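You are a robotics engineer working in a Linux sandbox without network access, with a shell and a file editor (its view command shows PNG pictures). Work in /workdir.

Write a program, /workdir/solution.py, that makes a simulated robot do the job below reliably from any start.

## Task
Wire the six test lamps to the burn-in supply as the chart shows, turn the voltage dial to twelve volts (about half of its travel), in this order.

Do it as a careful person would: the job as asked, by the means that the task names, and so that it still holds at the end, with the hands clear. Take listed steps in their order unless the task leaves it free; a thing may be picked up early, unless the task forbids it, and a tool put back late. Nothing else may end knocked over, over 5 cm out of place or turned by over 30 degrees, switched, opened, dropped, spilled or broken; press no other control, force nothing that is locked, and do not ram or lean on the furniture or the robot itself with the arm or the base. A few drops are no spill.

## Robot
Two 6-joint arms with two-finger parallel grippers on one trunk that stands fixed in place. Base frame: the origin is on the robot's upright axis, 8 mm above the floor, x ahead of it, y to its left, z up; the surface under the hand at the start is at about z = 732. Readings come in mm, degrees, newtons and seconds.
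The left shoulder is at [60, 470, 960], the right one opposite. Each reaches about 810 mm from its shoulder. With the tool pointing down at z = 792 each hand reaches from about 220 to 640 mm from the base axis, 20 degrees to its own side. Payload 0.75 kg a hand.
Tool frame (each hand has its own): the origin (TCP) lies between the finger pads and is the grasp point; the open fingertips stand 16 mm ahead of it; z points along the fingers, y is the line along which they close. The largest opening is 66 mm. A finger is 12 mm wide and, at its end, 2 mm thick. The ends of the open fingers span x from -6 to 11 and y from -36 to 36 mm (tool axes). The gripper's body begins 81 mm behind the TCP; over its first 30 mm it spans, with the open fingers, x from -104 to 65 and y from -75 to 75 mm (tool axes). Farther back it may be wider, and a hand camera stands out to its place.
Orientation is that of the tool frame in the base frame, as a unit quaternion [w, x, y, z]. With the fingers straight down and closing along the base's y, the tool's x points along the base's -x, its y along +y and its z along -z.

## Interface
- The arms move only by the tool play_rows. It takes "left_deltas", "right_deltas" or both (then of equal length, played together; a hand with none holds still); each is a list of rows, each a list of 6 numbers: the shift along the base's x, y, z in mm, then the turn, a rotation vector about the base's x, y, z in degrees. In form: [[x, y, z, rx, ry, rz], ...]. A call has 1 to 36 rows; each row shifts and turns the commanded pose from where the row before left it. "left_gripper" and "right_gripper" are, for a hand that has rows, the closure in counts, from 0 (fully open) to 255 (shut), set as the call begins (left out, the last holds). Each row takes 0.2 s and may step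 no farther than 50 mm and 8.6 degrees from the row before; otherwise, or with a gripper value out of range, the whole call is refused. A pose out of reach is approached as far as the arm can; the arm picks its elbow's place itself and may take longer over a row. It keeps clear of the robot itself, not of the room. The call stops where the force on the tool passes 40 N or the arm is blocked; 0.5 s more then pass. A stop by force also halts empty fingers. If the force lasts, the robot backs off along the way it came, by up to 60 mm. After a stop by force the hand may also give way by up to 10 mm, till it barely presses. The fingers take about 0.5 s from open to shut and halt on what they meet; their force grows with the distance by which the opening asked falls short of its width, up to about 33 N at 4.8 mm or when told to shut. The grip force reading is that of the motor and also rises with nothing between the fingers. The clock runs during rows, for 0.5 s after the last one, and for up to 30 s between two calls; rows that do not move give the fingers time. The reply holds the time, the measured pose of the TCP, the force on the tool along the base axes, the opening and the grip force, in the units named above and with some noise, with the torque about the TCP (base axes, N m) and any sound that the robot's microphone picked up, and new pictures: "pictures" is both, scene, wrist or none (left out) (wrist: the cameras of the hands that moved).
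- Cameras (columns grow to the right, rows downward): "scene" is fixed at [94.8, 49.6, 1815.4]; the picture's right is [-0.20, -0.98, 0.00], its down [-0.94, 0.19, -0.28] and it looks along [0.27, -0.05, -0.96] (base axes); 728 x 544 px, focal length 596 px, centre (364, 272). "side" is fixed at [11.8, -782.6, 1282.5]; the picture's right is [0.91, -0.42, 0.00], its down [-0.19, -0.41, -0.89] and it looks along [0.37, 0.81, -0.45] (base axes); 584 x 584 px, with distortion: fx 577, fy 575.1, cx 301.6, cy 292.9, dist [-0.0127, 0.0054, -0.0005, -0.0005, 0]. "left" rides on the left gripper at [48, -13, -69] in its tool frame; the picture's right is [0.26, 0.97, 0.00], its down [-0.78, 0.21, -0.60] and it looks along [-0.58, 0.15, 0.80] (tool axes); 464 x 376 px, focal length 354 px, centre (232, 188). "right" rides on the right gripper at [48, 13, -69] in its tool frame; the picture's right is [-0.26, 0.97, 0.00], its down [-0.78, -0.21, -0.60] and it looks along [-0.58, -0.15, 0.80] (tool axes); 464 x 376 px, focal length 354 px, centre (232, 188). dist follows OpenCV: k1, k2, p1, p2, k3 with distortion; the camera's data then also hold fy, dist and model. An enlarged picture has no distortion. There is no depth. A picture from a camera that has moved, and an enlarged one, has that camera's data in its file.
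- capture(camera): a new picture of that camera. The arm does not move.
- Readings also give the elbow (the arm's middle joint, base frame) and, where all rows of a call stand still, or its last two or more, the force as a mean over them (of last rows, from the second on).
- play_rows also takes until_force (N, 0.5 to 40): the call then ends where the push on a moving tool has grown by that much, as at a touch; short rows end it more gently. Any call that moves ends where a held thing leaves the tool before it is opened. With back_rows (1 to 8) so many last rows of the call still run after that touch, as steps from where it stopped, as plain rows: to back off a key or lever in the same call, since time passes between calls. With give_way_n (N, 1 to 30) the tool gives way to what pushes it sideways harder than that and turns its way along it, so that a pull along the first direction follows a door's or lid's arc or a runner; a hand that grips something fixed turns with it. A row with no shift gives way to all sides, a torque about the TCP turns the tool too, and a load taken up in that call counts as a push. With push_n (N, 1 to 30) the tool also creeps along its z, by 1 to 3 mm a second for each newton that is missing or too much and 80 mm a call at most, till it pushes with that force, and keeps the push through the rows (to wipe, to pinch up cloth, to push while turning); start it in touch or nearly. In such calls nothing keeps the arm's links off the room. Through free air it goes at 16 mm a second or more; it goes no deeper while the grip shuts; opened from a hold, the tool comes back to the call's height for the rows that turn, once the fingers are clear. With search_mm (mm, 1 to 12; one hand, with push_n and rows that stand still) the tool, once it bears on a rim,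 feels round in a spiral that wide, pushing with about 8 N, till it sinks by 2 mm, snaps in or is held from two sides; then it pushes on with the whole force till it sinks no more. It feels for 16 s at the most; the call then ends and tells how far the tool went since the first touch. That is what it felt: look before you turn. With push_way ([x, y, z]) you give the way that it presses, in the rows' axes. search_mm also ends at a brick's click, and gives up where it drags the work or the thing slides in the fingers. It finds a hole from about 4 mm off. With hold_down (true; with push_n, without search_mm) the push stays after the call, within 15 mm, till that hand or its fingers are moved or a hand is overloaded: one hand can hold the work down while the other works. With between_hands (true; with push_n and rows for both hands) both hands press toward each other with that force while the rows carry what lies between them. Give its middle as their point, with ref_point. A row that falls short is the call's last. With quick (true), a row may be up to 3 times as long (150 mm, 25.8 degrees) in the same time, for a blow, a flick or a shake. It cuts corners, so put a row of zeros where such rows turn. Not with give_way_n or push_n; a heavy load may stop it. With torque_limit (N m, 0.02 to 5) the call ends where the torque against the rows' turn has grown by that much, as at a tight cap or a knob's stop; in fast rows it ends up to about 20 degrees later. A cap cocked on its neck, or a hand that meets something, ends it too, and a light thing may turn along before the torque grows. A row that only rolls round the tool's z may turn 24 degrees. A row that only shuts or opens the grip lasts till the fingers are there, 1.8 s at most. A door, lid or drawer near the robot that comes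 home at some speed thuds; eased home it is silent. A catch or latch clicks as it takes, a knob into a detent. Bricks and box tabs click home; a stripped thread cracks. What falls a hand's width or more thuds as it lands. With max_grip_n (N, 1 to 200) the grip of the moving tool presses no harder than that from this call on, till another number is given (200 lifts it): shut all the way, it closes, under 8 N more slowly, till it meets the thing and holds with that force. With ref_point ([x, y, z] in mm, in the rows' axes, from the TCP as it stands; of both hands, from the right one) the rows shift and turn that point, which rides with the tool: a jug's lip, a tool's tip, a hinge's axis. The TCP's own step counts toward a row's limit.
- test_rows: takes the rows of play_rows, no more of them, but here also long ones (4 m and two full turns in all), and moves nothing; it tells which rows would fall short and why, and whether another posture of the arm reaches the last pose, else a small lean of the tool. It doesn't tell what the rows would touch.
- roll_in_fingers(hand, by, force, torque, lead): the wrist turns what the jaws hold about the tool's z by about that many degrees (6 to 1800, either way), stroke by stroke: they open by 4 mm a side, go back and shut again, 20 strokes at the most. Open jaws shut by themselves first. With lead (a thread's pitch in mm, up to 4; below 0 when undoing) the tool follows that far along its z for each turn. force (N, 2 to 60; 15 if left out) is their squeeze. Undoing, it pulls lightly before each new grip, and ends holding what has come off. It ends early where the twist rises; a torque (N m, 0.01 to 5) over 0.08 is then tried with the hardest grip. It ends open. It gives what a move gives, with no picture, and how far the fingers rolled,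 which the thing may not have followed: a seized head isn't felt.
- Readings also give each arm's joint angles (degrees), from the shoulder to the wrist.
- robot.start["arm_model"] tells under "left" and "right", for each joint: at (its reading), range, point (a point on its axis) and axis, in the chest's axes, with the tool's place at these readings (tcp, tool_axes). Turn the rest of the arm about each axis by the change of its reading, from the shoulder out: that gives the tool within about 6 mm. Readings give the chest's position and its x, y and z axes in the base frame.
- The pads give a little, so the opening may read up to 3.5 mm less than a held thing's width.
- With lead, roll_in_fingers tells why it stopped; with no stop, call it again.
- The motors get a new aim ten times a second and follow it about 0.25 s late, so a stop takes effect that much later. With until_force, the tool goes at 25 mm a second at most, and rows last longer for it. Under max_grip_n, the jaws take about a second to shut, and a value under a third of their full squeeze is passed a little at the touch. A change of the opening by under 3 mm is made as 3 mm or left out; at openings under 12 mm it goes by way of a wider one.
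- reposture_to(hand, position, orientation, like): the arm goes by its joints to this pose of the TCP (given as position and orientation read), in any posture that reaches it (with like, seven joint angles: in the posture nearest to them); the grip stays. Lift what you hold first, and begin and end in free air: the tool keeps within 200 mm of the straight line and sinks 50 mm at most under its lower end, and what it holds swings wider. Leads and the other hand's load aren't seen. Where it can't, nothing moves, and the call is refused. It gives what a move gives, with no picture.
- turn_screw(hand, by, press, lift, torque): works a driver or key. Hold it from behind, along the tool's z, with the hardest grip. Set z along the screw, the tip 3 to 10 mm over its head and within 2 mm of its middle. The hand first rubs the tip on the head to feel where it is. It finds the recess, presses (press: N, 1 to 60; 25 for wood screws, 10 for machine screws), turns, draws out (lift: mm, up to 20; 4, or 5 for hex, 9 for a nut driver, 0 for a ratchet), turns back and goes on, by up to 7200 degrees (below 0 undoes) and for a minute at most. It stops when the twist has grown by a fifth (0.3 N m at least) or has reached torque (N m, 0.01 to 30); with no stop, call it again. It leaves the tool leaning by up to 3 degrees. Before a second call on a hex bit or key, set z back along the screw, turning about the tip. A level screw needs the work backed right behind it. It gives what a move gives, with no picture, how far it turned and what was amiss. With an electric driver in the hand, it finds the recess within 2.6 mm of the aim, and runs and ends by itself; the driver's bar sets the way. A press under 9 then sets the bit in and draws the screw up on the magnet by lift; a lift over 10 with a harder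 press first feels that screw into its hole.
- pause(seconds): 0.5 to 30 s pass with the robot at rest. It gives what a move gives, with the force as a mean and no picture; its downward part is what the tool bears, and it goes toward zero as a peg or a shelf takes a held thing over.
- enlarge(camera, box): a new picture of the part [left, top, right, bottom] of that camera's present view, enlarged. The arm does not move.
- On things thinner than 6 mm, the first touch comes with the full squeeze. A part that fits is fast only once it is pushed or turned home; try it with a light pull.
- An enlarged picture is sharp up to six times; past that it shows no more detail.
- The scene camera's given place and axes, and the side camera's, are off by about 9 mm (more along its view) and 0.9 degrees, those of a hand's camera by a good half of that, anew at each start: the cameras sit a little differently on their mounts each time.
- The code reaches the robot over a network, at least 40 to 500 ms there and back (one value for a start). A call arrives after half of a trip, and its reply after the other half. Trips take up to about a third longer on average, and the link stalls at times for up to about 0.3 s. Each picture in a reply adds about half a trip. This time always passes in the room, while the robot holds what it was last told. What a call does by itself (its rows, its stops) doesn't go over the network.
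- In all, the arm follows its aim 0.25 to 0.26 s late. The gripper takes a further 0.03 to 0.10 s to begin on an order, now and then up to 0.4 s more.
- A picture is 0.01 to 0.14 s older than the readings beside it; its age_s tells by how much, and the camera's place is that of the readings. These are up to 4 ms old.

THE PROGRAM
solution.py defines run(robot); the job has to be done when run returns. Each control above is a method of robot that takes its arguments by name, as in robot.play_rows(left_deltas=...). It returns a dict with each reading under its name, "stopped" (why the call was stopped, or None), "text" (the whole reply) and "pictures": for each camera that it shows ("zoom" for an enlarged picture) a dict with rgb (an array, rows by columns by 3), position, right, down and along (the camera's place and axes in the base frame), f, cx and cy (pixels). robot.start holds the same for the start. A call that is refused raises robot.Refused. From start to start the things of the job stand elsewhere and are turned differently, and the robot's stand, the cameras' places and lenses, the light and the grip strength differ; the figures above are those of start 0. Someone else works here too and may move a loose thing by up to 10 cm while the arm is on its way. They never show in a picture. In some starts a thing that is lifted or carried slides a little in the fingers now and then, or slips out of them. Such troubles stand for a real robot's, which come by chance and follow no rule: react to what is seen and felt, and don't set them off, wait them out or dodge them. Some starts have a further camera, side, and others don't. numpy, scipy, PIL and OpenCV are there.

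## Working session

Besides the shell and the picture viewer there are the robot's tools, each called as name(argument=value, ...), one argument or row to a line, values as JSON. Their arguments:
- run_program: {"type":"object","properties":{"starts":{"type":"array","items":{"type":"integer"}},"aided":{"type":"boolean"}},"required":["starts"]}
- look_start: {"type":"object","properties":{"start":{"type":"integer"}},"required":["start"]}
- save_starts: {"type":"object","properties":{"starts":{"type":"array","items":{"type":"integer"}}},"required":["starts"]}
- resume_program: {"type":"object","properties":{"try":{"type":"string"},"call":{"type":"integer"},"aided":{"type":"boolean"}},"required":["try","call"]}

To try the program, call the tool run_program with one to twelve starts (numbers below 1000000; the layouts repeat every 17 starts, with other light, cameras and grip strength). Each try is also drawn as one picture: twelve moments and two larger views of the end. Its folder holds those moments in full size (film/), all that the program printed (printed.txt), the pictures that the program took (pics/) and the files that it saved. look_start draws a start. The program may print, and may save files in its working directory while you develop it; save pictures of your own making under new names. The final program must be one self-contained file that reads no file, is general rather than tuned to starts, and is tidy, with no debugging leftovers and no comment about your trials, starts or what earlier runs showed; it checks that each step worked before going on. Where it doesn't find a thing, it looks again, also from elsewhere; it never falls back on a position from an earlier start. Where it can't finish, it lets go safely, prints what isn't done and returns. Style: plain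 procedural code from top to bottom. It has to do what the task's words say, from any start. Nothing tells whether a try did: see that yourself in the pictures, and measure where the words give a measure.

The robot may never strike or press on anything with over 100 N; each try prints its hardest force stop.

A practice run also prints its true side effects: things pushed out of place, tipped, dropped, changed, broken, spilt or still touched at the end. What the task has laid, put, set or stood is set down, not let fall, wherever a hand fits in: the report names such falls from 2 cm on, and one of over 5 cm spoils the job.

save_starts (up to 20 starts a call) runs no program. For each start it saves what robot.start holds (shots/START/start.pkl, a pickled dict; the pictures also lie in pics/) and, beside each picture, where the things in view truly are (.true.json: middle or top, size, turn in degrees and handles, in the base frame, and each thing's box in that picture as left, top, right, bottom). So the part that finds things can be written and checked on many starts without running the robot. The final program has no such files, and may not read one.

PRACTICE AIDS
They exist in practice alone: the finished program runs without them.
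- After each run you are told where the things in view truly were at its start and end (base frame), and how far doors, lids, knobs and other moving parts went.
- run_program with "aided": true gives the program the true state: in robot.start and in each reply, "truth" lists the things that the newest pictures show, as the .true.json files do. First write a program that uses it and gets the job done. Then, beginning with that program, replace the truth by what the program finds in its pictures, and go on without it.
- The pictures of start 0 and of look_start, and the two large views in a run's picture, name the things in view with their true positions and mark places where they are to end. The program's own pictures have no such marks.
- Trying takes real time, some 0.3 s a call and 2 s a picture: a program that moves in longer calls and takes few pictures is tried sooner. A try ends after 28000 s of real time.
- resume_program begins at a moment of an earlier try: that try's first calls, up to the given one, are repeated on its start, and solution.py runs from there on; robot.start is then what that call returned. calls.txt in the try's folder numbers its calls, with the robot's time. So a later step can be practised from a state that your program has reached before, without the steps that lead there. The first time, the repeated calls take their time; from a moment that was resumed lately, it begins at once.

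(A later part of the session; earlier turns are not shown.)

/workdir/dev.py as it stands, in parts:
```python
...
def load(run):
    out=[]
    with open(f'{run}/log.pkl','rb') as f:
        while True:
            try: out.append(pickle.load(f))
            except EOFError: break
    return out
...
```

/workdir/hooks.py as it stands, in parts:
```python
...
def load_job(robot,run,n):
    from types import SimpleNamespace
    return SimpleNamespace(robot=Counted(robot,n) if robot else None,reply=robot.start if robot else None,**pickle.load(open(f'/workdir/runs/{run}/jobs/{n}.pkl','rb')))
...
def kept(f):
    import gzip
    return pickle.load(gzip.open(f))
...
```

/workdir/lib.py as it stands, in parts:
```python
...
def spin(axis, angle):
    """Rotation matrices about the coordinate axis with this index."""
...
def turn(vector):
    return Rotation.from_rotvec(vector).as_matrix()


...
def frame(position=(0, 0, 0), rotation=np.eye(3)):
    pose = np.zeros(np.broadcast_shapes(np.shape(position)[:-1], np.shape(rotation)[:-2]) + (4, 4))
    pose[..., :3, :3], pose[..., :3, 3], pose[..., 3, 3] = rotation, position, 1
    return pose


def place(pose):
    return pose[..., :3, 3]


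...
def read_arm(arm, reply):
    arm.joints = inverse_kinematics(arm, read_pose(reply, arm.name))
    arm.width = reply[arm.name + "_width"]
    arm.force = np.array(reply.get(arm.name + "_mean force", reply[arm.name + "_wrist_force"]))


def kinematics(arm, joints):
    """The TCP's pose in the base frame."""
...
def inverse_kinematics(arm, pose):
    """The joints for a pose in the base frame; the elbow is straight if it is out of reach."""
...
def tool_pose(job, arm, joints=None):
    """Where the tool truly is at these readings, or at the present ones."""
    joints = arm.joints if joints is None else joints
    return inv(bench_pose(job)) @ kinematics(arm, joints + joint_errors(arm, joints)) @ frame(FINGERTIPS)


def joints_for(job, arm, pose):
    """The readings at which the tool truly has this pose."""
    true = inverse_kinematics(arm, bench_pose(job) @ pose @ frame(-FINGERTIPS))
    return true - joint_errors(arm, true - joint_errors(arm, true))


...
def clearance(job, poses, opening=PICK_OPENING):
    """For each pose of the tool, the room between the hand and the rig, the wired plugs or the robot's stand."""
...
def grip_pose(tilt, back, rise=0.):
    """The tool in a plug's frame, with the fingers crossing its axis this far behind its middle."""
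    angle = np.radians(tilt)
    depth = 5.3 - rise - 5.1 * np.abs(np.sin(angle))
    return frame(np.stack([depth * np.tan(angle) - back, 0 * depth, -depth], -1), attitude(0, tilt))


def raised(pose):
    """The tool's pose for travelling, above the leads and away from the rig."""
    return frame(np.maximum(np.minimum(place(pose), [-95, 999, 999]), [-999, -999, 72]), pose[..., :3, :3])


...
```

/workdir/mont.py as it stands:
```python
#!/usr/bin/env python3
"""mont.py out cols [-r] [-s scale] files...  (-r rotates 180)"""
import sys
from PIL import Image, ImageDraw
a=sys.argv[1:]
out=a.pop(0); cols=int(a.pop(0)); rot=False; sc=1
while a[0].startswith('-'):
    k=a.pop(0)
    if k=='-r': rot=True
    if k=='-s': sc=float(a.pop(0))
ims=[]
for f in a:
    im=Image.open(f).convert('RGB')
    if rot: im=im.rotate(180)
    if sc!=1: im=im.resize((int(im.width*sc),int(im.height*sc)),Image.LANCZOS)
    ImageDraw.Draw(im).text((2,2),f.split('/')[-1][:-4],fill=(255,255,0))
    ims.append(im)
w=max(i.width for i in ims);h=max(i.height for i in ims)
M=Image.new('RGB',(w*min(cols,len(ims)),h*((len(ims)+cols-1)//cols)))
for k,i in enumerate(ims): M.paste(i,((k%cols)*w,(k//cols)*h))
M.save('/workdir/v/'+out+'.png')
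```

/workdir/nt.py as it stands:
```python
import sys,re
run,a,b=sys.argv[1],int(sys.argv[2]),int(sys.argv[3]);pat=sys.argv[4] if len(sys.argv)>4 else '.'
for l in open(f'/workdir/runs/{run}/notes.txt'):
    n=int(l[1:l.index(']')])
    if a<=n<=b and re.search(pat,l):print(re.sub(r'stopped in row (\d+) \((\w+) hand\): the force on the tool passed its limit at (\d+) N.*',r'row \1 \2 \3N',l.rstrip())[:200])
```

```bash
cd /workdir && cat > pins.py <<'E'
import sys,re,glob,numpy as np
np.set_printoptions(precision=1,suppress=True,linewidth=200)
def attempts(run):
    out=[];plan=None
    for l in open(f'{run}/notes.txt'):
        n=int(l[1:l.index(']')]);w=l.split()
        if w[1]=='PLAN':plan=w[2:5]
        if w[1]=='insert':out.append(dict(plan=plan,n=n,roll=w[3],rows=[],snap=False,stop=False))
        if w[1]=='pin':
            v=[float(x) for x in re.findall(r'-?\d+\.\d*',l[l.index('pin'):])];out[-1]['rows'].append(v);out[-1]['snap']|='snap' in l;out[-1]['last']=n
        if w[1]=='STOPPED' and out and out[-1].get('last')==n-1:out[-1]['stop']=True
    return [a for a in out if a['rows']]
if __name__=='__main__':
  for run in sorted(glob.glob(f'runs/{sys.argv[1]}*')):
    print(run)
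    for a in attempts(run):
        r=np.array(a['rows']);i=np.argmax(r[:,9]>3)
        print(a['n'],''.join(x[0] for x in a['plan']),a['roll'],'S' if a['snap'] else 'X' if a['stop'] else '-',len(r),'first',r[0,:3],'end',r[-1,:3],r[-1,6],r[-1,9],' '.join(f"{x:.1f}@{f:.0f}" for x,f in r[-7:-1,[0,9]]))
E
python pins.py 012
```

```text
runs/012_start0
39 bCl 0 S 8 first [-1.5  0.1 -0.3] end [ 9.5  0.5 -0. ] -21.0 13.39 1.2@0 1.9@0 2.4@3 3.2@6 3.4@9 5.7@13
73 b1r 24 S 7 first [-0.5  0.1  0.2] end [ 9.9 -0.8 -0.4] -19.0 10.03 -0.5@0 1.2@0 2.7@1 3.4@3 6.4@6 6.8@6
106 rAl 10 S 13 first [-1.2  0.5 -0.6] end [10.7  0.1 -0.3] -22.0 15.41 2.7@6 2.9@6 3.2@6 3.2@10 5.8@14 7.7@14
147 r2l 0 S 11 first [-1.6 -0.1  0.8] end [10.1 -0.  -0. ] -29.0 18.39 2.2@6 3.1@6 4.0@9 4.4@12 5.9@15 7.8@17
184 y4r 0 S 13 first [-1.2 -0.1  0.7] end [11.   0.4 -0.2] -21.0 20.04 2.8@6 3.3@6 3.4@10 6.8@14 6.9@14 8.4@18
223 gEr -10 S 12 first [-2.1 -0.9 -0.7] end [ 9.6  0.  -0.1] -27.0 19.89 2.8@6 4.4@6 4.6@8 5.1@12 6.3@15 7.5@18
263 bFr -20 S 11 first [-2.2 -1.  -2.2] end [9.6 0.8 0.5] -26.0 18.49 3.0@6 3.0@6 3.1@6 3.2@10 5.3@15 6.0@15
302 b5r 0 S 9 first [-1.   0.1  1.5] end [ 9.8 -0.  -0.7] -23.0 15.07 1.5@2 2.8@5 3.9@6 4.9@8 5.3@11 7.8@15
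339 w3r 8 - 20 first [-5.5  2.3 -2. ] end [-0.3  0.8  1.5] -11.0 6.0 -1.6@6 -1.3@6 -0.9@6 -0.3@6 -0.3@6 -0.5@6
404 wDr 0 S 19 first [-0.7  0.1  0.2] end [11.  -0.1  1.7] -37.0 30.47 4.4@12 5.2@16 5.8@19 6.5@23 7.6@26 9.1@29
513 g6r 0 S 8 first [-1.7  0.2  0.3] end [10.5 -0.2 -0.7] -20.0 9.6 0.9@0 2.6@0 3.0@1 5.1@5 5.5@6 8.3@10
547 yBl 0 S 8 first [-1.6 -0.4  0.2] end [ 9.  -0.  -0.2] -22.0 11.57 -0.4@0 1.5@2 2.6@3 4.4@6 5.0@7 7.0@11
runs/012_start1
55 w3l 0 X 10 first [-1.4  0.4 -0.4] end [ 5.7 -0.7 -0.9] -33.0 19.75 2.0@4 2.8@6 3.6@6 3.8@9 4.3@13 5.2@17
78 w3l 0 X 13 first [-0.5 -0.2 -0.6] end [ 6.9 -0.7 -2.5] -32.0 25.87 3.2@6 3.3@10 4.9@14 5.8@16 6.4@19 6.8@22
104 w3l 0 S 12 first [-0.9  0.6  0. ] end [ 9.8 -0.6 -0.6] -35.0 26.92 4.6@7 4.9@11 5.6@15 6.2@18 6.5@22 8.4@26
142 bFr 0 S 9 first [-2.5 -1.8 -0.6] end [ 9.1  0.2 -0.3] -25.0 11.18 2.3@0 2.8@2 2.8@6 5.2@6 5.6@6 7.4@10
177 bCl 0 - 19 first [-2.   0.1 -1. ] end [2.  0.4 0.4] 4.0 6.0 1.7@6 1.7@6 2.1@6 1.9@6 0.8@6 1.4@6
208 bCl 0 S 12 first [-1.5  0.   0.3] end [10.4 -0.3 -0. ] -29.0 21.76 2.9@6 3.5@6 4.8@10 4.9@12 5.6@16 6.7@19
267 gEr 0 X 22 first [-1.5  0.8  1. ] end [7.  0.4 1.8] -37.0 27.08 3.1@6 3.8@10 4.0@13 4.9@18 5.2@20 6.2@24
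302 gEr 0 - 18 first [-0.7  0.9  0.4] end [ 1.8 -1.3 -0.5] 2.0 6.0 1.8@6 1.8@6 1.9@6 1.7@6 1.7@6 1.8@6
332 gEr 0 S 9 first [-1.7 -0.2 -1.5] end [9.6 0.2 0.3] -24.0 15.33 1.9@1 2.9@3 3.2@5 4.9@9 5.9@11 7.3@13
367 rAl 0 S 14 first [-1.7  0.4 -0.6] end [10.1  0.1 -0.4] -35.0 23.13 4.4@6 4.3@7 4.6@11 5.3@15 6.2@19 7.8@22
407 wDr 0 S 9 first [-1.  0. -0.] end [ 9.8  0.6 -0.1] -29.0 17.42 2.2@2 3.3@3 3.7@6 4.8@9 5.7@12 6.8@15
442 yBl 0 S 11 first [-1.4 -0.2 -0.2] end [10.1 -0.1 -0.4] -24.0 15.25 2.6@6 3.0@6 5.5@6 5.6@6 6.1@10 7.8@14
481 g6l -32 X 21 first [ 0.4  0.8 -0.2] end [8.1 2.3 3.4] -27.0 17.64 1.8@6 2.3@6 2.7@6 3.2@6 3.6@10 3.7@13
515 g6l -32 S 8 first [-1.4 -0.2 -0. ] end [10.5  0.2 -0. ] -24.0 12.48 0.8@0 2.7@1 3.1@2 3.2@5 6.2@10 7.2@10
551 b5r 8 S 9 first [-0.3 -0.2 -0.1] end [10.2  0.5  0.1] -20.0 14.27 3.0@2 4.2@3 4.9@5 6.4@9 7.7@10 9.3@13
621 b1l 0 S 8 first [-0.7 -0.1 -0.5] end [10.1 -0.7 -0. ] -28.0 10.19 1.1@0 2.8@1 3.5@3 4.9@6 6.1@8 8.6@10
657 y4l -8 X 10 first [-0.6 -0.6  0.7] end [ 6.  -0.2 -0.3] -35.0 18.68 2.5@4 2.6@6 4.0@6 4.3@8 4.3@12 5.5@16
680 y4l -8 - 20 first [-0.7 -0.1  0.2] end [ 2.8 -0.8 -0.1] -15.0 6.0 2.3@6 2.3@6 0.9@6 0.8@6 1.0@6 2.6@6
712 y4l -8 X 25 first [-0.9 -0.   0.2] end [ 5.4 -0.7  0.4] -28.0 19.47 1.9@6 2.7@6 3.0@6 3.4@10 3.9@14 5.2@17
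750 y4l -8 X 8 first [ 0.6 -2.9  3.2] end [ 5.7 -0.7 -0.1] -35.0 18.62 0.6@0 2.8@5 3.3@5 4.1@9 5.2@12 5.3@14
runs/012_start4
37 bCl 0 S 10 first [-1.8  0.7 -0.2] end [ 9.7  1.4 -1. ] -27.0 21.38 2.5@3 4.0@6 4.8@8 5.3@11 5.8@14 6.4@18
73 b1r 32 X 7 first [-1.   0.1 -0.2] end [ 6.1 -0.7 -0.6] -19.0 13.93 -1.0@0 1.0@0 2.3@1 2.6@3 3.2@6 3.2@10
116 b1l 0 S 15 first [-0.2 -0.3 -0.3] end [ 9.2  0.5 -0. ] -25.0 26.81 3.9@6 4.0@8 4.6@13 4.8@16 5.5@20 6.2@24
157 r2r 24 X 7 first [0.1 0.1 0.4] end [ 6.2 -0.6 -0.2] -15.0 13.34 0.1@0 1.7@0 2.4@2 3.2@5 4.7@8 5.2@10
177 r2r 24 X 13 first [-1.6  0.3 -0.4] end [ 6.8 -0.7 -0.4] -36.0 32.32 3.0@6 3.2@10 3.3@15 3.2@19 3.2@24 3.4@28
203 r2r 24 X 18 first [-0.3  1.6  0.5] end [ 6.3 -1.1 -0.6] -34.0 23.46 2.8@6 3.3@6 3.6@10 3.8@14 4.8@18 5.6@20
234 r2r 24 S 10 first [-0.9  0.5  0.2] end [10.1 -0.7 -0.4] -34.0 22.53 2.9@4 3.0@6 3.0@10 3.2@15 7.4@19 7.9@19
272 w3l 0 S 8 first [-1.   0.1 -0.7] end [ 9.8  0.2 -1. ] -20.0 14.43 1.4@0 1.9@0 3.3@4 5.0@6 5.5@7 6.0@11
306 y4r 0 S 24 first [-0.3  1.7 -0.4] end [10.3 -0.5  2.2] -32.0 25.75 3.5@9 3.5@13 6.2@18 6.6@18 7.6@22 9.2@24
356 gEr 0 S 9 first [-2.3 -0.1 -0.4] end [10.3 -0.1 -0.2] -24.0 14.04 2.0@0 2.9@2 3.1@5 5.4@9 6.2@10 7.9@13
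408 wDr 0 S 8 first [-1.2 -0.6 -0.4] end [10.1  0.5  0.2] -19.0 12.36 0.7@0 2.6@1 2.9@2 4.8@6 6.1@7 6.9@9
443 bFr -10 S 10 first [-1.9 -0.1 -0.2] end [10.9 -0.7 -0.8] -31.0 18.11 2.8@3 3.7@6 5.0@9 5.6@11 6.1@14 8.8@18
481 b5r 0 S 8 first [-0.5  0.   0.5] end [ 9.9  0.2 -0.1] -16.0 13.5 1.4@0 2.4@1 4.2@4 5.1@5 6.2@8 7.0@10
runs/012_start6
39 r2l 0 S 8 first [ 0.1 -1.5 -0.5] end [10.2 -0.3 -0.5] -22.0 14.15 1.5@0 2.9@2 3.8@4 4.8@7 5.5@10 7.2@13
75 b5l 0 S 10 first [ 0.3 -1.2  3.4] end [11.3  0.   0.2] -31.0 17.48 2.8@5 3.5@6 5.3@9 5.5@10 7.2@15 9.0@16
111 w3l 0 S 9 first [-0.4  1.  -0.1] end [ 9.9 -0.4 -0. ] -18.0 17.28 2.2@1 2.9@4 3.4@6 5.5@10 5.8@10 6.7@14
159 b1r 32 X 10 first [-3.8  1.   0.5] end [ 9.2 -2.1  5.1] -26.0 12.83 1.2@2 1.3@6 3.3@6 5.3@7 6.2@8 7.5@11
183 b1r 32 S 7 first [-2.   1.2  1.7] end [11.4 -0.1 -0.3] -9.0 8.79 -2.0@0 1.5@0 1.9@0 3.6@4 5.5@5 6.6@6
218 gEr 0 S 8 first [-0.8 -0.7 -0.5] end [ 9.6  0.5 -0. ] -18.0 13.03 0.6@0 1.8@2 3.3@4 4.6@6 4.7@8 7.0@13
252 rAl 20 S 10 first [ 0.4 -0.9  0.1] end [10.1 -0.6  0.7] -23.0 8.64 2.2@6 2.2@6 2.2@6 4.8@6 6.6@6 8.4@7
290 g6l -8 X 12 first [-1.4 -0.7 -0.5] end [ 9.5  0.7 -2.9] -24.0 19.67 2.6@6 3.1@6 4.9@10 6.0@11 7.4@13 7.6@16
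353 bFr -10 S 11 first [-0.8 -0.9  0.2] end [8.8 0.1 0.2] -20.0 15.35 2.5@6 2.5@6 5.3@6 5.5@6 6.3@10 7.6@13
419 bCl 0 S 10 first [-0.6  0.7 -0.3] end [ 9.1  0.2 -0.9] -26.0 20.54 2.7@6 3.2@6 3.9@10 5.2@13 6.1@15 7.1@18
```

```bash
cd /workdir && grep -l "search_mm\|push_n" *.py runs/*/calls.txt runs/*/*.py 2>/dev/null; ls runs runs/012_start1; cat dev.py | head -40; grep -h "heard\|back\|gave" runs/012_*/texts.txt | sed 's/^\[[0-9]*\]//; s/[0-9]\+/N/g' | sort | uniq -c | cut -c1-300
```

```text
runs:
002_start1
003_start0
004_start0
005_start0
006_start0
006_start1
006_start13
006_start2
006_start4
006_start6
007_start0
008_start0
009_start0
010_start0
011_start0
012_start0
012_start1
012_start4
012_start6

runs/012_start1:
calls.txt
drawn
film
film.png
jobs
kept
log.pkl
notes.txt
pics
printed.txt
solution.py
texts.txt
"""Development helpers (not part of the final program)."""
import numpy as np, pickle, os, time, json
from scipy.spatial.transform import Rotation as Rot
class Log:
    """Wraps the robot; keeps every call and reply in log.pkl (pictures as names)."""
    def __init__(s, robot):
        s.r=robot; s.start=robot.start; s.Refused=robot.Refused; s.n=0; s.last=robot.start
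        s.f=open('log.pkl','wb'); s.seen=set(os.listdir('pics')); s.t0=time.time()
    def __getattr__(s,name):
        def call(**k):
            t=time.time(); r=getattr(s.r,name)(**k); s.n+=1
            now=set(os.listdir('pics')); new=sorted(f for f in now-s.seen if f.endswith('png')); s.seen=now
            for c,p in r.get('pictures',{}).items():
                m=[f for f in new if c in f]; p['file']=m[-1] if m else None
            q={a:b for a,b in r.items() if a not in('pictures',)}
            q['pictures']={c:{a:b for a,b in p.items() if a!='rgb'} for c,p in r.get('pictures',{}).items()}
            pickle.dump(dict(n=s.n,name=name,args=k,reply=q,dt=time.time()-t,tag=s.__dict__.get('tag')),s.f); s.f.flush()
            if 'left_position' in r: s.last=r
            return r
        return call
def load(run):
    out=[]
    with open(f'{run}/log.pkl','rb') as f:
        while True:
            try: out.append(pickle.load(f))
            except EOFError: break
    return out
def withrgb(run,p):
    from PIL import Image
    p=dict(p); p['rgb']=np.array(Image.open(f"{run}/pics/{p['file']}").convert('RGB')); return p
def pic(path):
    from PIL import Image
    p={k:(np.array(v) if isinstance(v,list) else v) for k,v in json.load(open(path[:-4]+'.json')).items()}
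    p['rgb']=np.array(Image.open(path).convert('RGB')); p['file']=os.path.basename(path); return p
def pose(r,h):
    q=r[h+'_orientation']; return np.array(r[h+'_position'],float),Rot.from_quat([q[1],q[2],q[3],q[0]])
DOWN=Rot.from_euler('y',180,degrees=True)
def att(yaw,tilt,roll=0): return Rot.from_euler('z',yaw,degrees=True)*Rot.from_euler('x',roll,degrees=True)*Rot.from_euler('y',-tilt,degrees=True)*DOWN
def rows(dp,dR,step=30,ang=7,hold=2):
    v=dR.as_rotvec(degrees=True); n=int(max(1,np.ceil(np.linalg.norm(dp)/step),np.ceil(np.linalg.norm(v)/ang)))
      1  ['heard: pop', 'stops so far: N, the hardest at N N']
      1  ['heard: snap', 'stops so far: N, the hardest at N N', 'stopped in row N (left hand): the force on the tool passed its limit at N N (the readings are from after the stop); the commanded pose is now the measured one']
     25  ['heard: snap', 'stops so far: N, the hardest at N N']
     13  ['heard: snap']
```

```bash
cd /workdir && python nt.py 012_start4 0 999 'PLAN|FAILED|STOP|width|missing [1-9]|weak' ; echo; python nt.py 012_start6 0 999 'PLAN|FAILED|STOP|width|missing [1-9]|weak'; tail -2 runs/012_start6/notes.txt; grep -n "pop\|thud" runs/012_*/texts.txt | cut -c1-150
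```

```text
[28] PLAN blue C left [-36.6 201.3 6.5 84.8] tilt 25.00 [-3.5 0. -3.1] roll -14 None
[36] width 11.90
[64] PLAN blue 1 right [-100.5 -239.5 6.5 -102.9] tilt 20.00 [-5. -0. 0.] roll 0 None
[72] width 11.90
[90] STOPPED row 4 right 40N
[93] STOPPED row 2 right 40N
[94] STOPPED row 3 right 40N
[100] FAILED insert
[105] PLAN blue 1 left [-128.2 90.7 6.5 42.8] tilt 25.00 [ 0.5 0. -3.1] roll 0 None
[115] width 11.90
[148] PLAN red 2 right [-118.8 -204.4 6.5 -85.2] tilt 20.00 [-5. -0. 0.] roll 0 None
[156] width 11.90
[174] STOPPED row 4 right 40N
[200] STOPPED row 3 right 40N
[231] STOPPED row 3 right 40N
[261] PLAN white 3 left [-177.3 115.5 6.5 110.3] tilt 15.00 [-4.9 0. -0.4] roll 14 None
[271] width 11.90
[297] PLAN yellow 4 right [-179.9 -398.1 6.5 -87.3] tilt 20.00 [-4.7 0. -0.8] roll 0 None
[305] width 11.90
[347] PLAN green E right [ -70.1 -146.7 6.5 -85.2] tilt 15.00 [-3.9 0. -4. ] roll 7 None
[355] width 11.90
[382] weak green 0.74 [-102.5 146.9 6.5 84.2]
[382] PLAN white D right [ -52.3 -392.3 6.5 -85.1] tilt 20.00 [-3.7 0. -3.6] roll 14 None
[390] STOPPED row 1 right 40N
[390] width 11.90
[394] FAILED pick
[399] weak green 0.74 [-102.5 146.8 6.5 84.3]
[399] PLAN white D right [ -52.7 -392.6 6.5 -86.2] tilt 20.00 [-3.7 0. -3.6] roll 14 None
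[407] width 11.90
[433] weak green 0.73 [-102.5 146.6 6.5 84.3]
[433] PLAN black F right [-147.7 -269.3 6.5 -78.7] tilt 20.00 [-3.7 0. -3.6] roll 0 None
[442] width 11.90
[470] weak green 0.73 [-102.5 146.5 6.5 84.3]
[470] PLAN black 5 right [-179.1 38.4 6.5 94.3] tilt 25.00 [-3.5 0. -3.1] roll 0 None
[477] STOPPED row 2 right 41N
[480] width 11.90
[506] weak green 0.73 [-102.5 146.5 6.5 84.3]
[506] PLAN red A left [-179.2 297.1 6.5 113.8] tilt 20.00 [-3.7 0. -3.6] roll 7 None
[513] FAILED pick
[518] weak green 0.72 [-102.6 146.6 6.5 84.4]
[518] PLAN green 6 right [-102.6 146.6 6.5 84.4] tilt 40.00 [-3.3 0. -2. ] roll 0 None
[526] width 11.90
[528] STOPPED row 13 right 42N
[534] FAILED insert
[539] PLAN green 6 right [-122.3 -5.3 6.5 -2.9] tilt 20.00 [-4.1 0. -2.4] roll 0 None
[548] width 2.20
[551] FAILED pick
[556] weak green 0.74 [-116.5 -7.2 6.5 -16.7]
[556] PLAN green 6 right [-116.5 -7.2 6.5 -16.7] tilt 20.00 [-3.7 0. -3.6] roll 0 None
[563] FAILED pick
[568] weak green 0.74 [-116.5 -7.2 6.5 -16.8]
[568] PLAN yellow B left [-219.1 124.9 6.5 61.6] tilt 10.00 [-7.7 0. -1.7] roll 35 None
[576] width 14.30
[579] FAILED pick
[584] weak green 0.74 [-116.6 -7.2 6.5 -17. ]

[28] PLAN red 2 left [ -99.5 -127.2 6.5 -94.3] tilt 25.00 [-3.5 0. -3.1] roll 0 None
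[38] width 12.00
[64] PLAN black 5 left [-131.4 153.6 6.5 92.1] tilt 25.00 [ 0.2 0. -2.6] roll 0 None
[74] width 12.00
[102] PLAN white 3 left [-173.3 200.3 6.5 89.7] tilt 20.00 [-3.7 0. -3.6] roll 0 None
[110] width 11.80
[137] PLAN yellow 4 right [-188.3 -367.3 6.5 -89.7] tilt 15.00 [-4.4 0. -2.1] roll -21 None
[142] FAILED pick
[147] PLAN blue 1 right [ -25.4 -259.2 6.5 -89.3] tilt 25.00 [-8.2 -0. 0.5] roll 35 None
[158] width 13.90
[180] STOPPED row 2 right 40N
[207] PLAN green E right [ -74.8 -220.5 6.5 -91. ] tilt 20.00 [-6.7 0. -3.6] roll 0 None
[217] width 11.80
[243] PLAN red A left [-80.6 373.8 6.5 85.9] tilt 20.00 [-3.7 0. -3.6] roll 0 None
[251] width 11.80
[279] PLAN green 6 left [-84.9 134.7 6.5 80.2] tilt 30.00 [-3.4 0. -2.8] roll 0 None
[289] width 11.80
[312] STOPPED row 3 left 40N
[320] PLAN blue C left [-22.4 238.6 6.5 95.1] tilt 10.00 [-7.9 0. -0.8] roll -35 None
[330] width 12.20
[333] STOPPED row 11 left 40N
[337] FAILED insert
[338] STOPPED row 4 left 40N
[342] survey 2531EA6 missing 1
[342] PLAN black F right [-141.4 -364.5 6.5 -95.9] tilt 20.00 [-3.7 0. -3.6] roll -7 None
[352] width 12.00
[381] PLAN blue C left [-72.6 209.6 6.5 -62.4] tilt 15.00 [-3.9 0. -4. ] roll 0 None
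[389] STOPPED row 2 left 40N
[390] width 1.90
[393] FAILED pick
[398] PLAN white D right [-180.4 -305.9 6.5 -92.3] tilt 10.00 [-7.9 0. -0.8] roll -14 None
[403] FAILED pick
[408] PLAN blue C left [-71.8 208.7 6.5 -57.7] tilt 15.00 [-3.9 0. -4. ] roll 0 None
[418] width 12.00
[446] PLAN yellow B left [-200.5 134.7 6.5 91. ] tilt 15.00 [-4.2 0. -3. ] roll 21 None
[451] FAILED pick
[456] PLAN white D right [-180.4 -305.9 6.5 -92.2] tilt 10.00 [-7.9 0. -0.8] roll -14 None
[461] FAILED pick
[466] PLAN yellow B left [-200.5 134.7 6.5 91. ] tilt 15.00 [-4.2 0. -3.1] roll 21 None
[471] FAILED pick
[476] survey 2531EA6FC missing 0
[476] ranks yellow4:18/32 yellowB:13/40 whiteD:17/39
runs/012_start6/texts.txt:137:[355] ['heard: pop', 'stops so far: 4, the hardest at 40 N']
```

```bash
cd /workdir && python nt.py 012_start6 137 143; python nt.py 012_start6 398 403;  python nt.py 012_start6 320 356 'side|both|at |insert|STOP|width'; D=runs/012_start6/drawn; ls $D | sed -n '15,24p' | tr '\n' ' '; python mont.py a 4 -r $D/0139_side.png $D/0400_side.png $D/0448_side.png $D/0322_side.png $D/0324_pre.png $D/0149_side.png $D/0151_pre.png $D/0385_pre.png; python mont.py b 1 $D/0028_plan.png $D/0320_plan.png $D/0342_plan.png $D/0381_plan.png
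```

```text
[137] survey 253 missing 0
[137] ranks redA:8/32 yellow4:16/23 yellowB:14/134 blue1:55/25 blueC:24/43 whiteD:16/101 greenE:16/53 green6:18/29 blackF:12/27
[137] PLAN yellow 4 right [-188.3 -367.3 6.5 -89.7] tilt 15.00 [-4.4 0. -2.1] roll -21 None
[139] rig right 187 187 [ 4.6 -4.2 -3.8] [1.3 1. 2.7]
[139] side [0.7] [ 0. -0.9 0. 0.4 0. 0. ]
[142] FAILED pick
[398] survey 2531EA6F missing 0
[398] ranks yellow4:18/32 yellowB:14/55 blueC:4/24 whiteD:17/23
[398] PLAN white D right [-180.4 -305.9 6.5 -92.3] tilt 10.00 [-7.9 0. -0.8] roll -14 None
[400] rig right 188 190 [ 1.1 -1.1 -3.3] [1. 0.9 2.7]
[400] side [0.3] [ 0.4 -3.1 0. -0.3 0. 0. ]
[403] FAILED pick
[322] side [80.1] [ 0.3 1.8 0. -1.2 0. 0. ]
[325] both [78.8 89.2] [-0.2 -0.1 -2.4 -2.5 2.1 -3.8]
[329] at [ 0.3 -0.6 0.7 -0.1 -0.1 -0.3] 22.40
[330] width 12.20
[331] insert 0.00 0 [-105.2 53. 81.1]
[333] STOPPED row 11 left 40N
[337] FAILED insert
[338] STOPPED row 4 left 40N
[344] side [60.1] [ 1.6 -2.9 0. 7.1 0. 0. ]
[346] both [62.1 69.7] [ 1.3 0.8 -4.1 3.6 -4.5 1.5]
[351] at [ 1.6 0.3 1.3 0.5 -0.5 0.2] 23.00
[352] width 12.00
[353] insert 3.06 -10 [-128.8 -206.2 95.7]
0116_own.png 0137_plan.png 0139_side.png 0147_plan.png 0149_side.png 0152_pre.png 0165_obs.png 0165_own.png 0188_obs.png 0188_own.png Traceback (most recent call last):
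  File "/workdir/mont.py", line 13, in <module>
    im=Image.open(f).convert('RGB')
       ~~~~~~~~~~^^^
    fp = builtins.open(filename, "rb")
FileNotFoundError: [Errno 2] No such file or directory: 'runs/012_start6/drawn/0324_pre.png'
```

View /workdir/v/a.png

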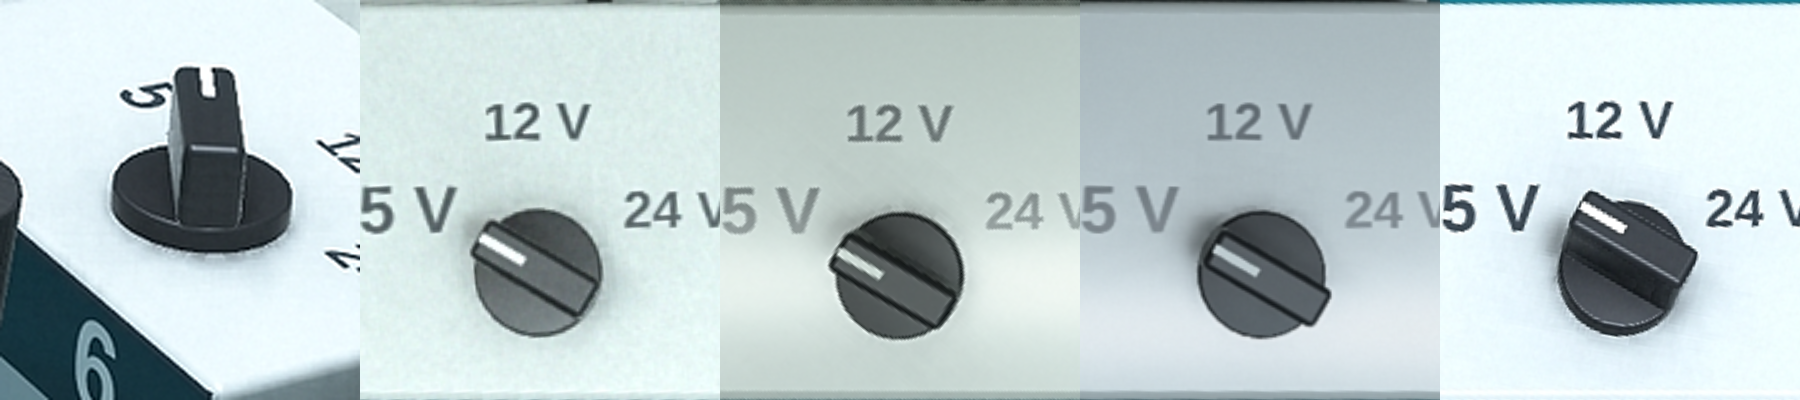

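View /workdir/v/b.png

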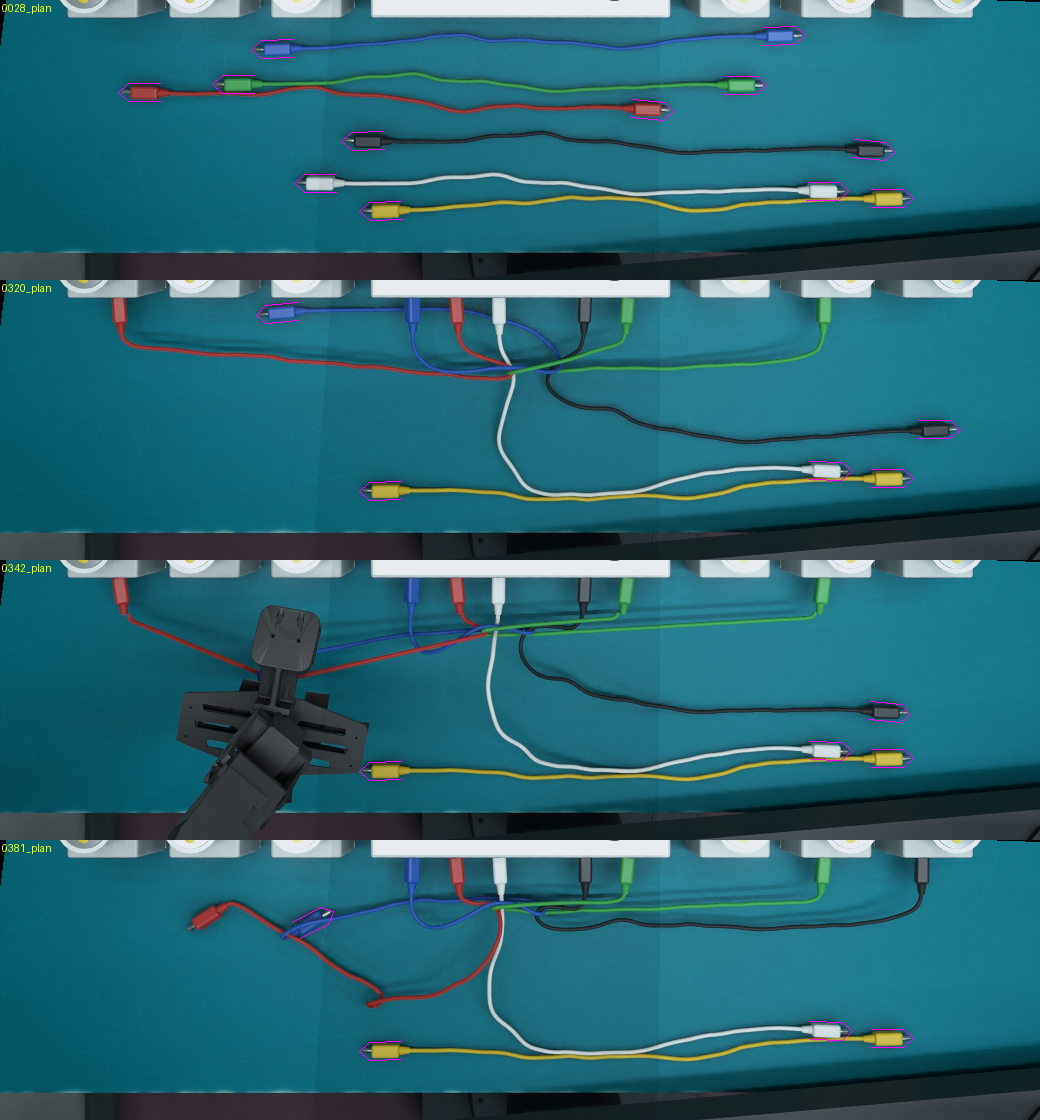

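```bash
cd /workdir && cat > dm.py <<'E'
"""dm.py out cols scale run:lo-hi[:tags] ... : montage of drawn pictures"""
import sys,glob,os,subprocess
fs=[]
for a in sys.argv[4:]:
    p=a.split(':');lo,hi=map(int,p[1].split('-'));tags=p[2].split(',') if len(p)>2 else ['side','pre']
    for f in sorted(glob.glob(f'runs/{p[0]}/drawn/*.png')):
        n,t=os.path.basename(f)[:-4].split('_')
        if lo<=int(n)<=hi and t in tags:fs.append(f)
subprocess.run(['python','mont.py',sys.argv[1],sys.argv[2]]+([] if 'plan' in fs[0] else ['-r'])+['-s',sys.argv[3]]+fs)
E
python dm.py a 4 0.9 012_start6:137-143 012_start6:398-403 012_start6:320-330 012_start1:28-38 012_start1:577-603 012_start1:782-825:pre 012_start0:440-450:pre 012_start4:539-579:pre
```

```text
(no output)
```

View /workdir/v/a.png

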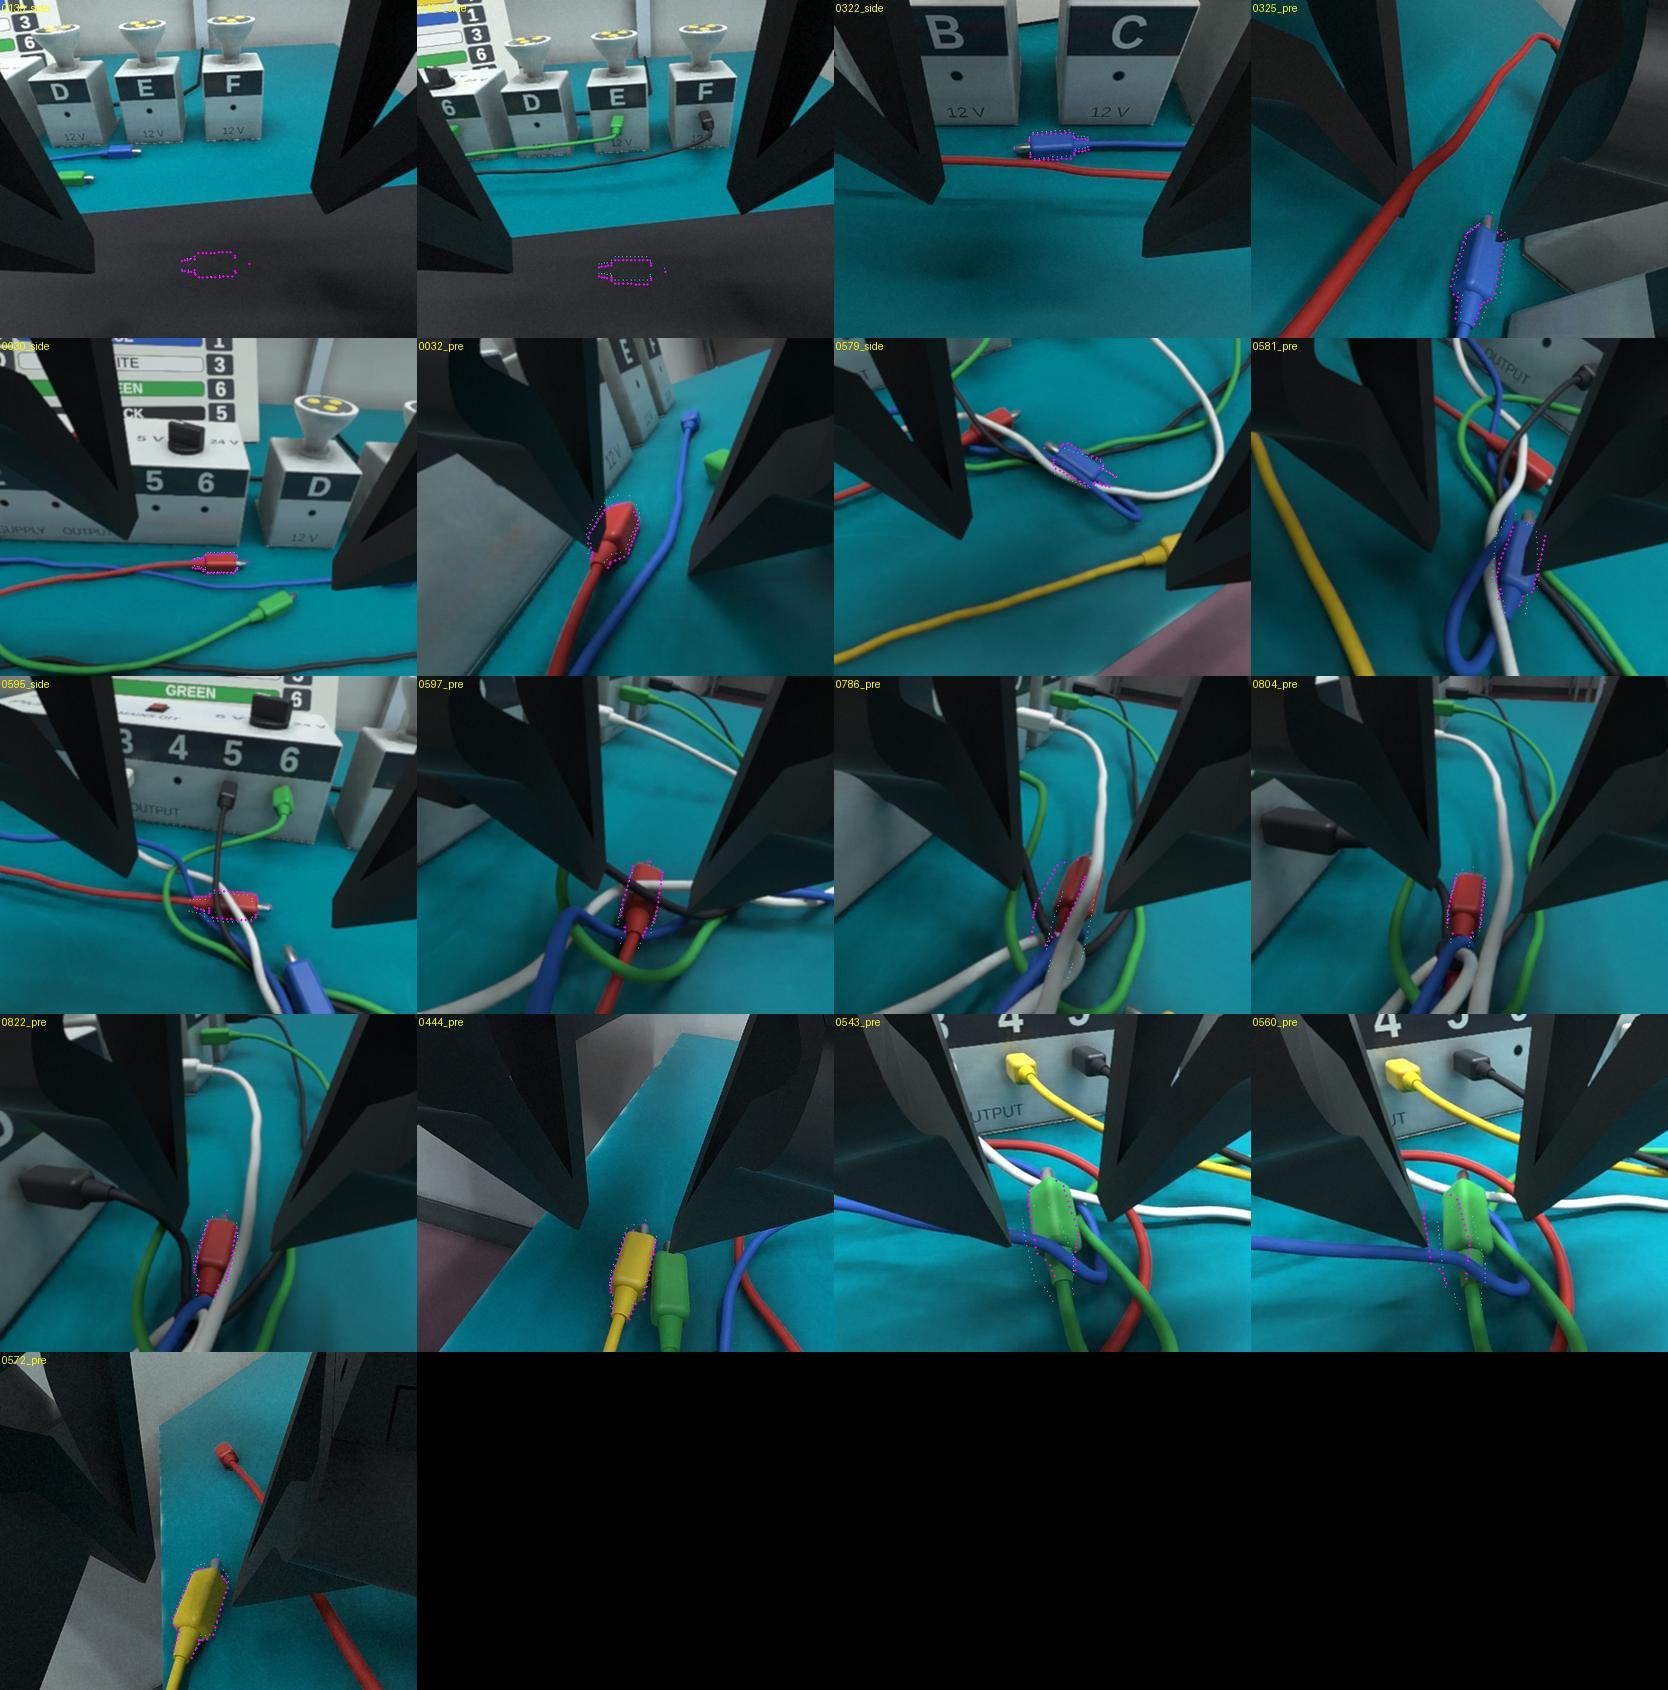

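```bash
cd /workdir && for s in 0 1 4 6; do ls -l --time-style=+%T runs/012_start$s/jobs | awk 'NR>1{print $6,$7}' | sort | sed -n '1p;2p;3p;$p' | tr '\n' ' '; echo; done; ls -l --time-style=+%T runs/012_start1/jobs | awk 'NR>1{print $6,$7}' | sort | tail -8 | tr '\n' ' '; echo;  ls -l --time-style=+%T runs/012_start0/pics runs/012_start0/drawn runs/012_start0/jobs| grep -v json | awk 'NF>6{print $6,$7}' | sort | sed -n '20,48p' | tr '\n' ' '; nproc; du -sh runs/012_start0; df -h /workdir | tail -1
cat > tr.py <<'E'
"""tr.py run lo hi arm: tool poses per call"""
import sys,glob,dev;from lib import *
run,lo,hi,name=sys.argv[1],int(sys.argv[2]),int(sys.argv[3]),sys.argv[4]
ns=sorted(int(f.split('/')[-1][:-4]) for f in glob.glob(f'runs/{run}/jobs/*'))
job=load_job(None,run,min([n for n in ns if n>=hi] or ns[-1:]));arm=job.arms[name=='right']
for e in dev.load('runs/'+run):
    if lo<=e['n']<=hi and name+'_deltas' in e['args']:
        read_arm(arm,e['reply']);T=tool_pose(job,arm)
        print(e['n'],place(T),T[:3,2].round(2)*100,'cmd',np.sum(e['args'][name+'_deltas'],0)[:3],'F',arm.force.round(),arm.width,'q',np.degrees(arm.joints),'room %.0f'%clearance(job,T,arm.width))
E
python tr.py 012_start1 29 41 left
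```

```text
22:23:46 24.pkl 22:25:00 60.pkl 22:26:25 93.pkl 22:49:50 595.pkl 
22:23:39 24.pkl 22:24:21 42.pkl 22:26:45 129.pkl 22:52:10 830.pkl 
22:23:40 24.pkl 22:25:01 60.pkl 22:26:45 101.pkl 22:41:58 580.pkl 
22:23:39 24.pkl 22:24:53 60.pkl 22:26:23 98.pkl 22:41:04 472.pkl 
22:41:47 573.pkl 22:42:26 589.pkl 22:43:46 607.pkl 22:45:15 642.pkl 22:49:25 778.pkl 22:50:37 796.pkl 22:51:30 814.pkl 22:52:10 830.pkl 
00:00:00 029_right.png 00:00:00 032_scene.png 00:00:00 033_zoom.png 00:00:00 034_zoom.png 00:00:00 035_zoom.png 00:00:00 038_left.png 00:00:00 041_left.png 00:00:00 054_left.png 00:00:00 055_right.png 00:00:00 056_zoom.png 00:00:00 079_scene.png 00:00:00 080_zoom.png 00:00:00 081_zoom.png 00:00:00 082_zoom.png 00:00:00 085_right.png 00:00:00 087_right.png 00:00:00 098_right.png 00:00:00 099_left.png 00:00:00 100_zoom.png 00:00:00 119_scene.png 00:00:00 120_zoom.png 00:00:00 121_zoom.png 00:00:00 122_zoom.png 00:00:00 124_left.png 00:00:00 127_left.png 00:00:00 136_left.png 00:00:00 137_right.png 00:00:00 138_zoom.png 00:00:00 163_scene.png 2
291M	runs/012_start0
/dev/vda        252G  2.9G   79G   4% /
[30] rig left 211 211 [ 0.1 -0.2 -0.6] [0.5 0.2 0.4]
29 [-148.4 -105.   131.9] [ 31.  -7. -95.] cmd [ 336.9 -215.7 -182.3] F [ 2. -4.  5.] 65.9 q [-63.7  62.8  32.2  13.6  75.9 -50.2] room 100
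31 [-46.1 -99.1   5.9] [ 44. -36. -82.] cmd [ 100.2    4.  -126.5] F [-11.  15.   5.] 28.9 q [-54.   70.2  48.5  14.7  30.3  26.8] room 21
33 [ -35.1 -108.9    4. ] [ 36. -32. -88.] cmd [10.1 -9.  -8.1] F [-15.  19.   9.] 23.0 q [-52.7  77.9  30.2   5.   45.9  32.9] room 17
34 [ -29.2 -113.5    4.1] [ 36. -33. -87.] cmd [ 6.5 -4.9  3.2] F [-17.  20.   8.] 23.0 q [-52.5  80.3  25.5   4.4  47.8  33.3] room 14
35 [ -26.5 -115.4    3.9] [ 37. -34. -87.] cmd [ 4.6 -3.5  1.8] F [-17.  20.   8.] 23.0 q [-52.5  81.   24.3   4.6  47.7  32.9] room 12
36 [ -25.2 -115.9    4.2] [ 37. -34. -87.] cmd [-0.  -0.5 -1.7] F [-6.  7.  6.] 23.0 q [-52.4  81.2  24.    4.5  47.6  33.5] room 11
37 [ -24.5 -116.2    3.5] [ 38. -34. -86.] cmd [-4.4  0.3 -6.1] F [-0.  0. 11.] 23.0 q [-52.5  81.   24.5   5.   46.8  32.8] room 11
38 [ -23.5 -113.2   -1.5] [ 37. -34. -87.] cmd [0. 0. 0.] F [-3.  5.  8.] 0.0 q [-52.2  81.5  24.4   4.7  46.9  33.1] room 9
39 [ -21.3 -115.8    5.1] [ 37. -34. -86.] cmd [ 5.2 -3.7 15.4] F [-11.  15.   4.] 0.0 q [-52.2  81.9  22.3   4.7  48.3  33. ] room 11
40 [ -24.  -117.1    3.7] [ 37. -34. -86.] cmd [0. 0. 0.] F [ 13. -18.   1.] 20.3 q [-52.4  81.6  23.3   4.7  47.5  33. ] room 11
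41 [ -95.  -104.2   57.1] [ 36. -33. -88.] cmd [-71.2  10.7  75.3] F [ 12. -18.  -5.] 23.0 q [-57.3  62.   51.6   9.1  41.   24.8] room 81
```

```bash
cd /workdir && cat > t1.py <<'E'
import dev;from lib import *
job=load_job(None,'012_start1',42);arm=job.arms[0]
L={e['n']:e for e in dev.load('runs/012_start1')}
k=kept('runs/012_start1/kept/0032_pick.pkl')
grasp=frame(rotation=spin(0,np.radians(28)))@grip_pose(25.,5.)
above=k['plug']@grasp@frame(-32*Z)
print(place(above),np.degrees(joints_for(job,arm,above)),np.degrees(joints_for(job,arm,raised(above))),np.degrees(joints_for(job,arm,k['plug']@grasp)))
read_arm(arm,L[29]['reply']);P=kinematics(arm,arm.joints)
for r in L[31]['args']['left_deltas']:
    P=frame(place(P)+r[:3],turn(np.radians(r[3:]))@P[:3,:3]);print(np.array(r),np.degrees(inverse_kinematics(arm,P)))
print(place(P),L[31]['reply']['text']);print(L[29]['reply']['time_s'],arm.links,arm.shoulder)
E
python t1.py
```

```text
Traceback (most recent call last):
  File "/workdir/t1.py", line 1, in <module>
    import dev;from lib import *
    ^^^^^^^^^^
  File "/workdir/dev.py", line 3, in <module>
    from scipy.spatial.transform import Rotation as Rot
  File "scipy/spatial/_ckdtree.pyx", line 11, in init scipy.spatial._ckdtree
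  File "/workdir/nt.py", line 2, in <module>
    run,a,b=sys.argv[1],int(sys.argv[2]),int(sys.argv[3]);pat=sys.argv[4] if len(sys.argv)>4 else '.'
            ~~~~~~~~^^^
IndexError: list index out of range
```

```bash
cd /workdir && mv nt.py notes.py && rm -f __pycache__/nt.* && python t1.py 2>&1 | tail -30
```

```text
[ 3.9  0.2 -4.9  0.9 -2.5 -5.3] [-59.9  56.8  59.   21.7  36.    5.2]
[  1.3   4.6 -27.8   2.7  -1.4  -5.3] [-59.3  59.   60.4  22.3  32.6  10.5]
[ 3.8  0.4 -5.   0.8 -2.5 -5.3] [-58.7  59.2  61.8  22.9  29.2  15.8]
[ 27.   -3.9 -17.6  -0.7  -0.    0. ] [-56.4  64.3  55.5  19.7  29.   20.5]
[ 25.    0.1 -22.3   0.1   0.3  -0.1] [-54.1  69.9  48.6  16.3  29.8  25.5]
[0. 0. 0. 0. 0. 0.] [-54.1  69.9  48.6  16.3  29.8  25.5]
[0. 0. 0. 0. 0. 0.] [-54.1  69.9  48.6  16.3  29.8  25.5]
[467.9 -46.5 755.6] time_s: 43.0
left_position: [466.5, -45.1, 752.0]
left_orientation: [0.28, 0.687, 0.67, 0.027]
left_wrist_force: [-12.0, 16.5, 6.1]
left_mean force: [-10.66, 15.24, 4.77]
left_wrist_torque: [-0.27, -0.16, -0.08]
left_width: 28.9
left_finger_force: 0.0
left_joint angles: [54.0, 58.9, 0.0, 59.8, -14.8, 30.2, -26.7]
left_elbow: [229.1, 237.0, 1064.2]
right_position: [34.9, -166.2, 1068.6]
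right_orientation: [0.0, -0.704, 0.71, 0.01]
right_wrist_force: [-0.1, 2.6, -6.8]
right_mean force: [0.24, 1.58, -6.18]
right_wrist_torque: [0.29, -0.06, -0.04]
right_width: 65.9
right_finger_force: 0.0
right_joint angles: [94.2, -10.8, 0.0, 100.4, 0.7, 89.7, 4.7]
right_elbow: [60.0, -467.8, 1266.0]
left joints allow a turn about the tool's z of: [150.0, -200.0]
chest position: [-0.0, 0.1, 959.9]
chest axes: [[1.0, 0.0, 0.0], [0.0, 1.0, 0.0], [0.0, 0.0, 1.0]]
38.7 [305.8 300.  199.7] [ 60.  470.1 959.9]
```

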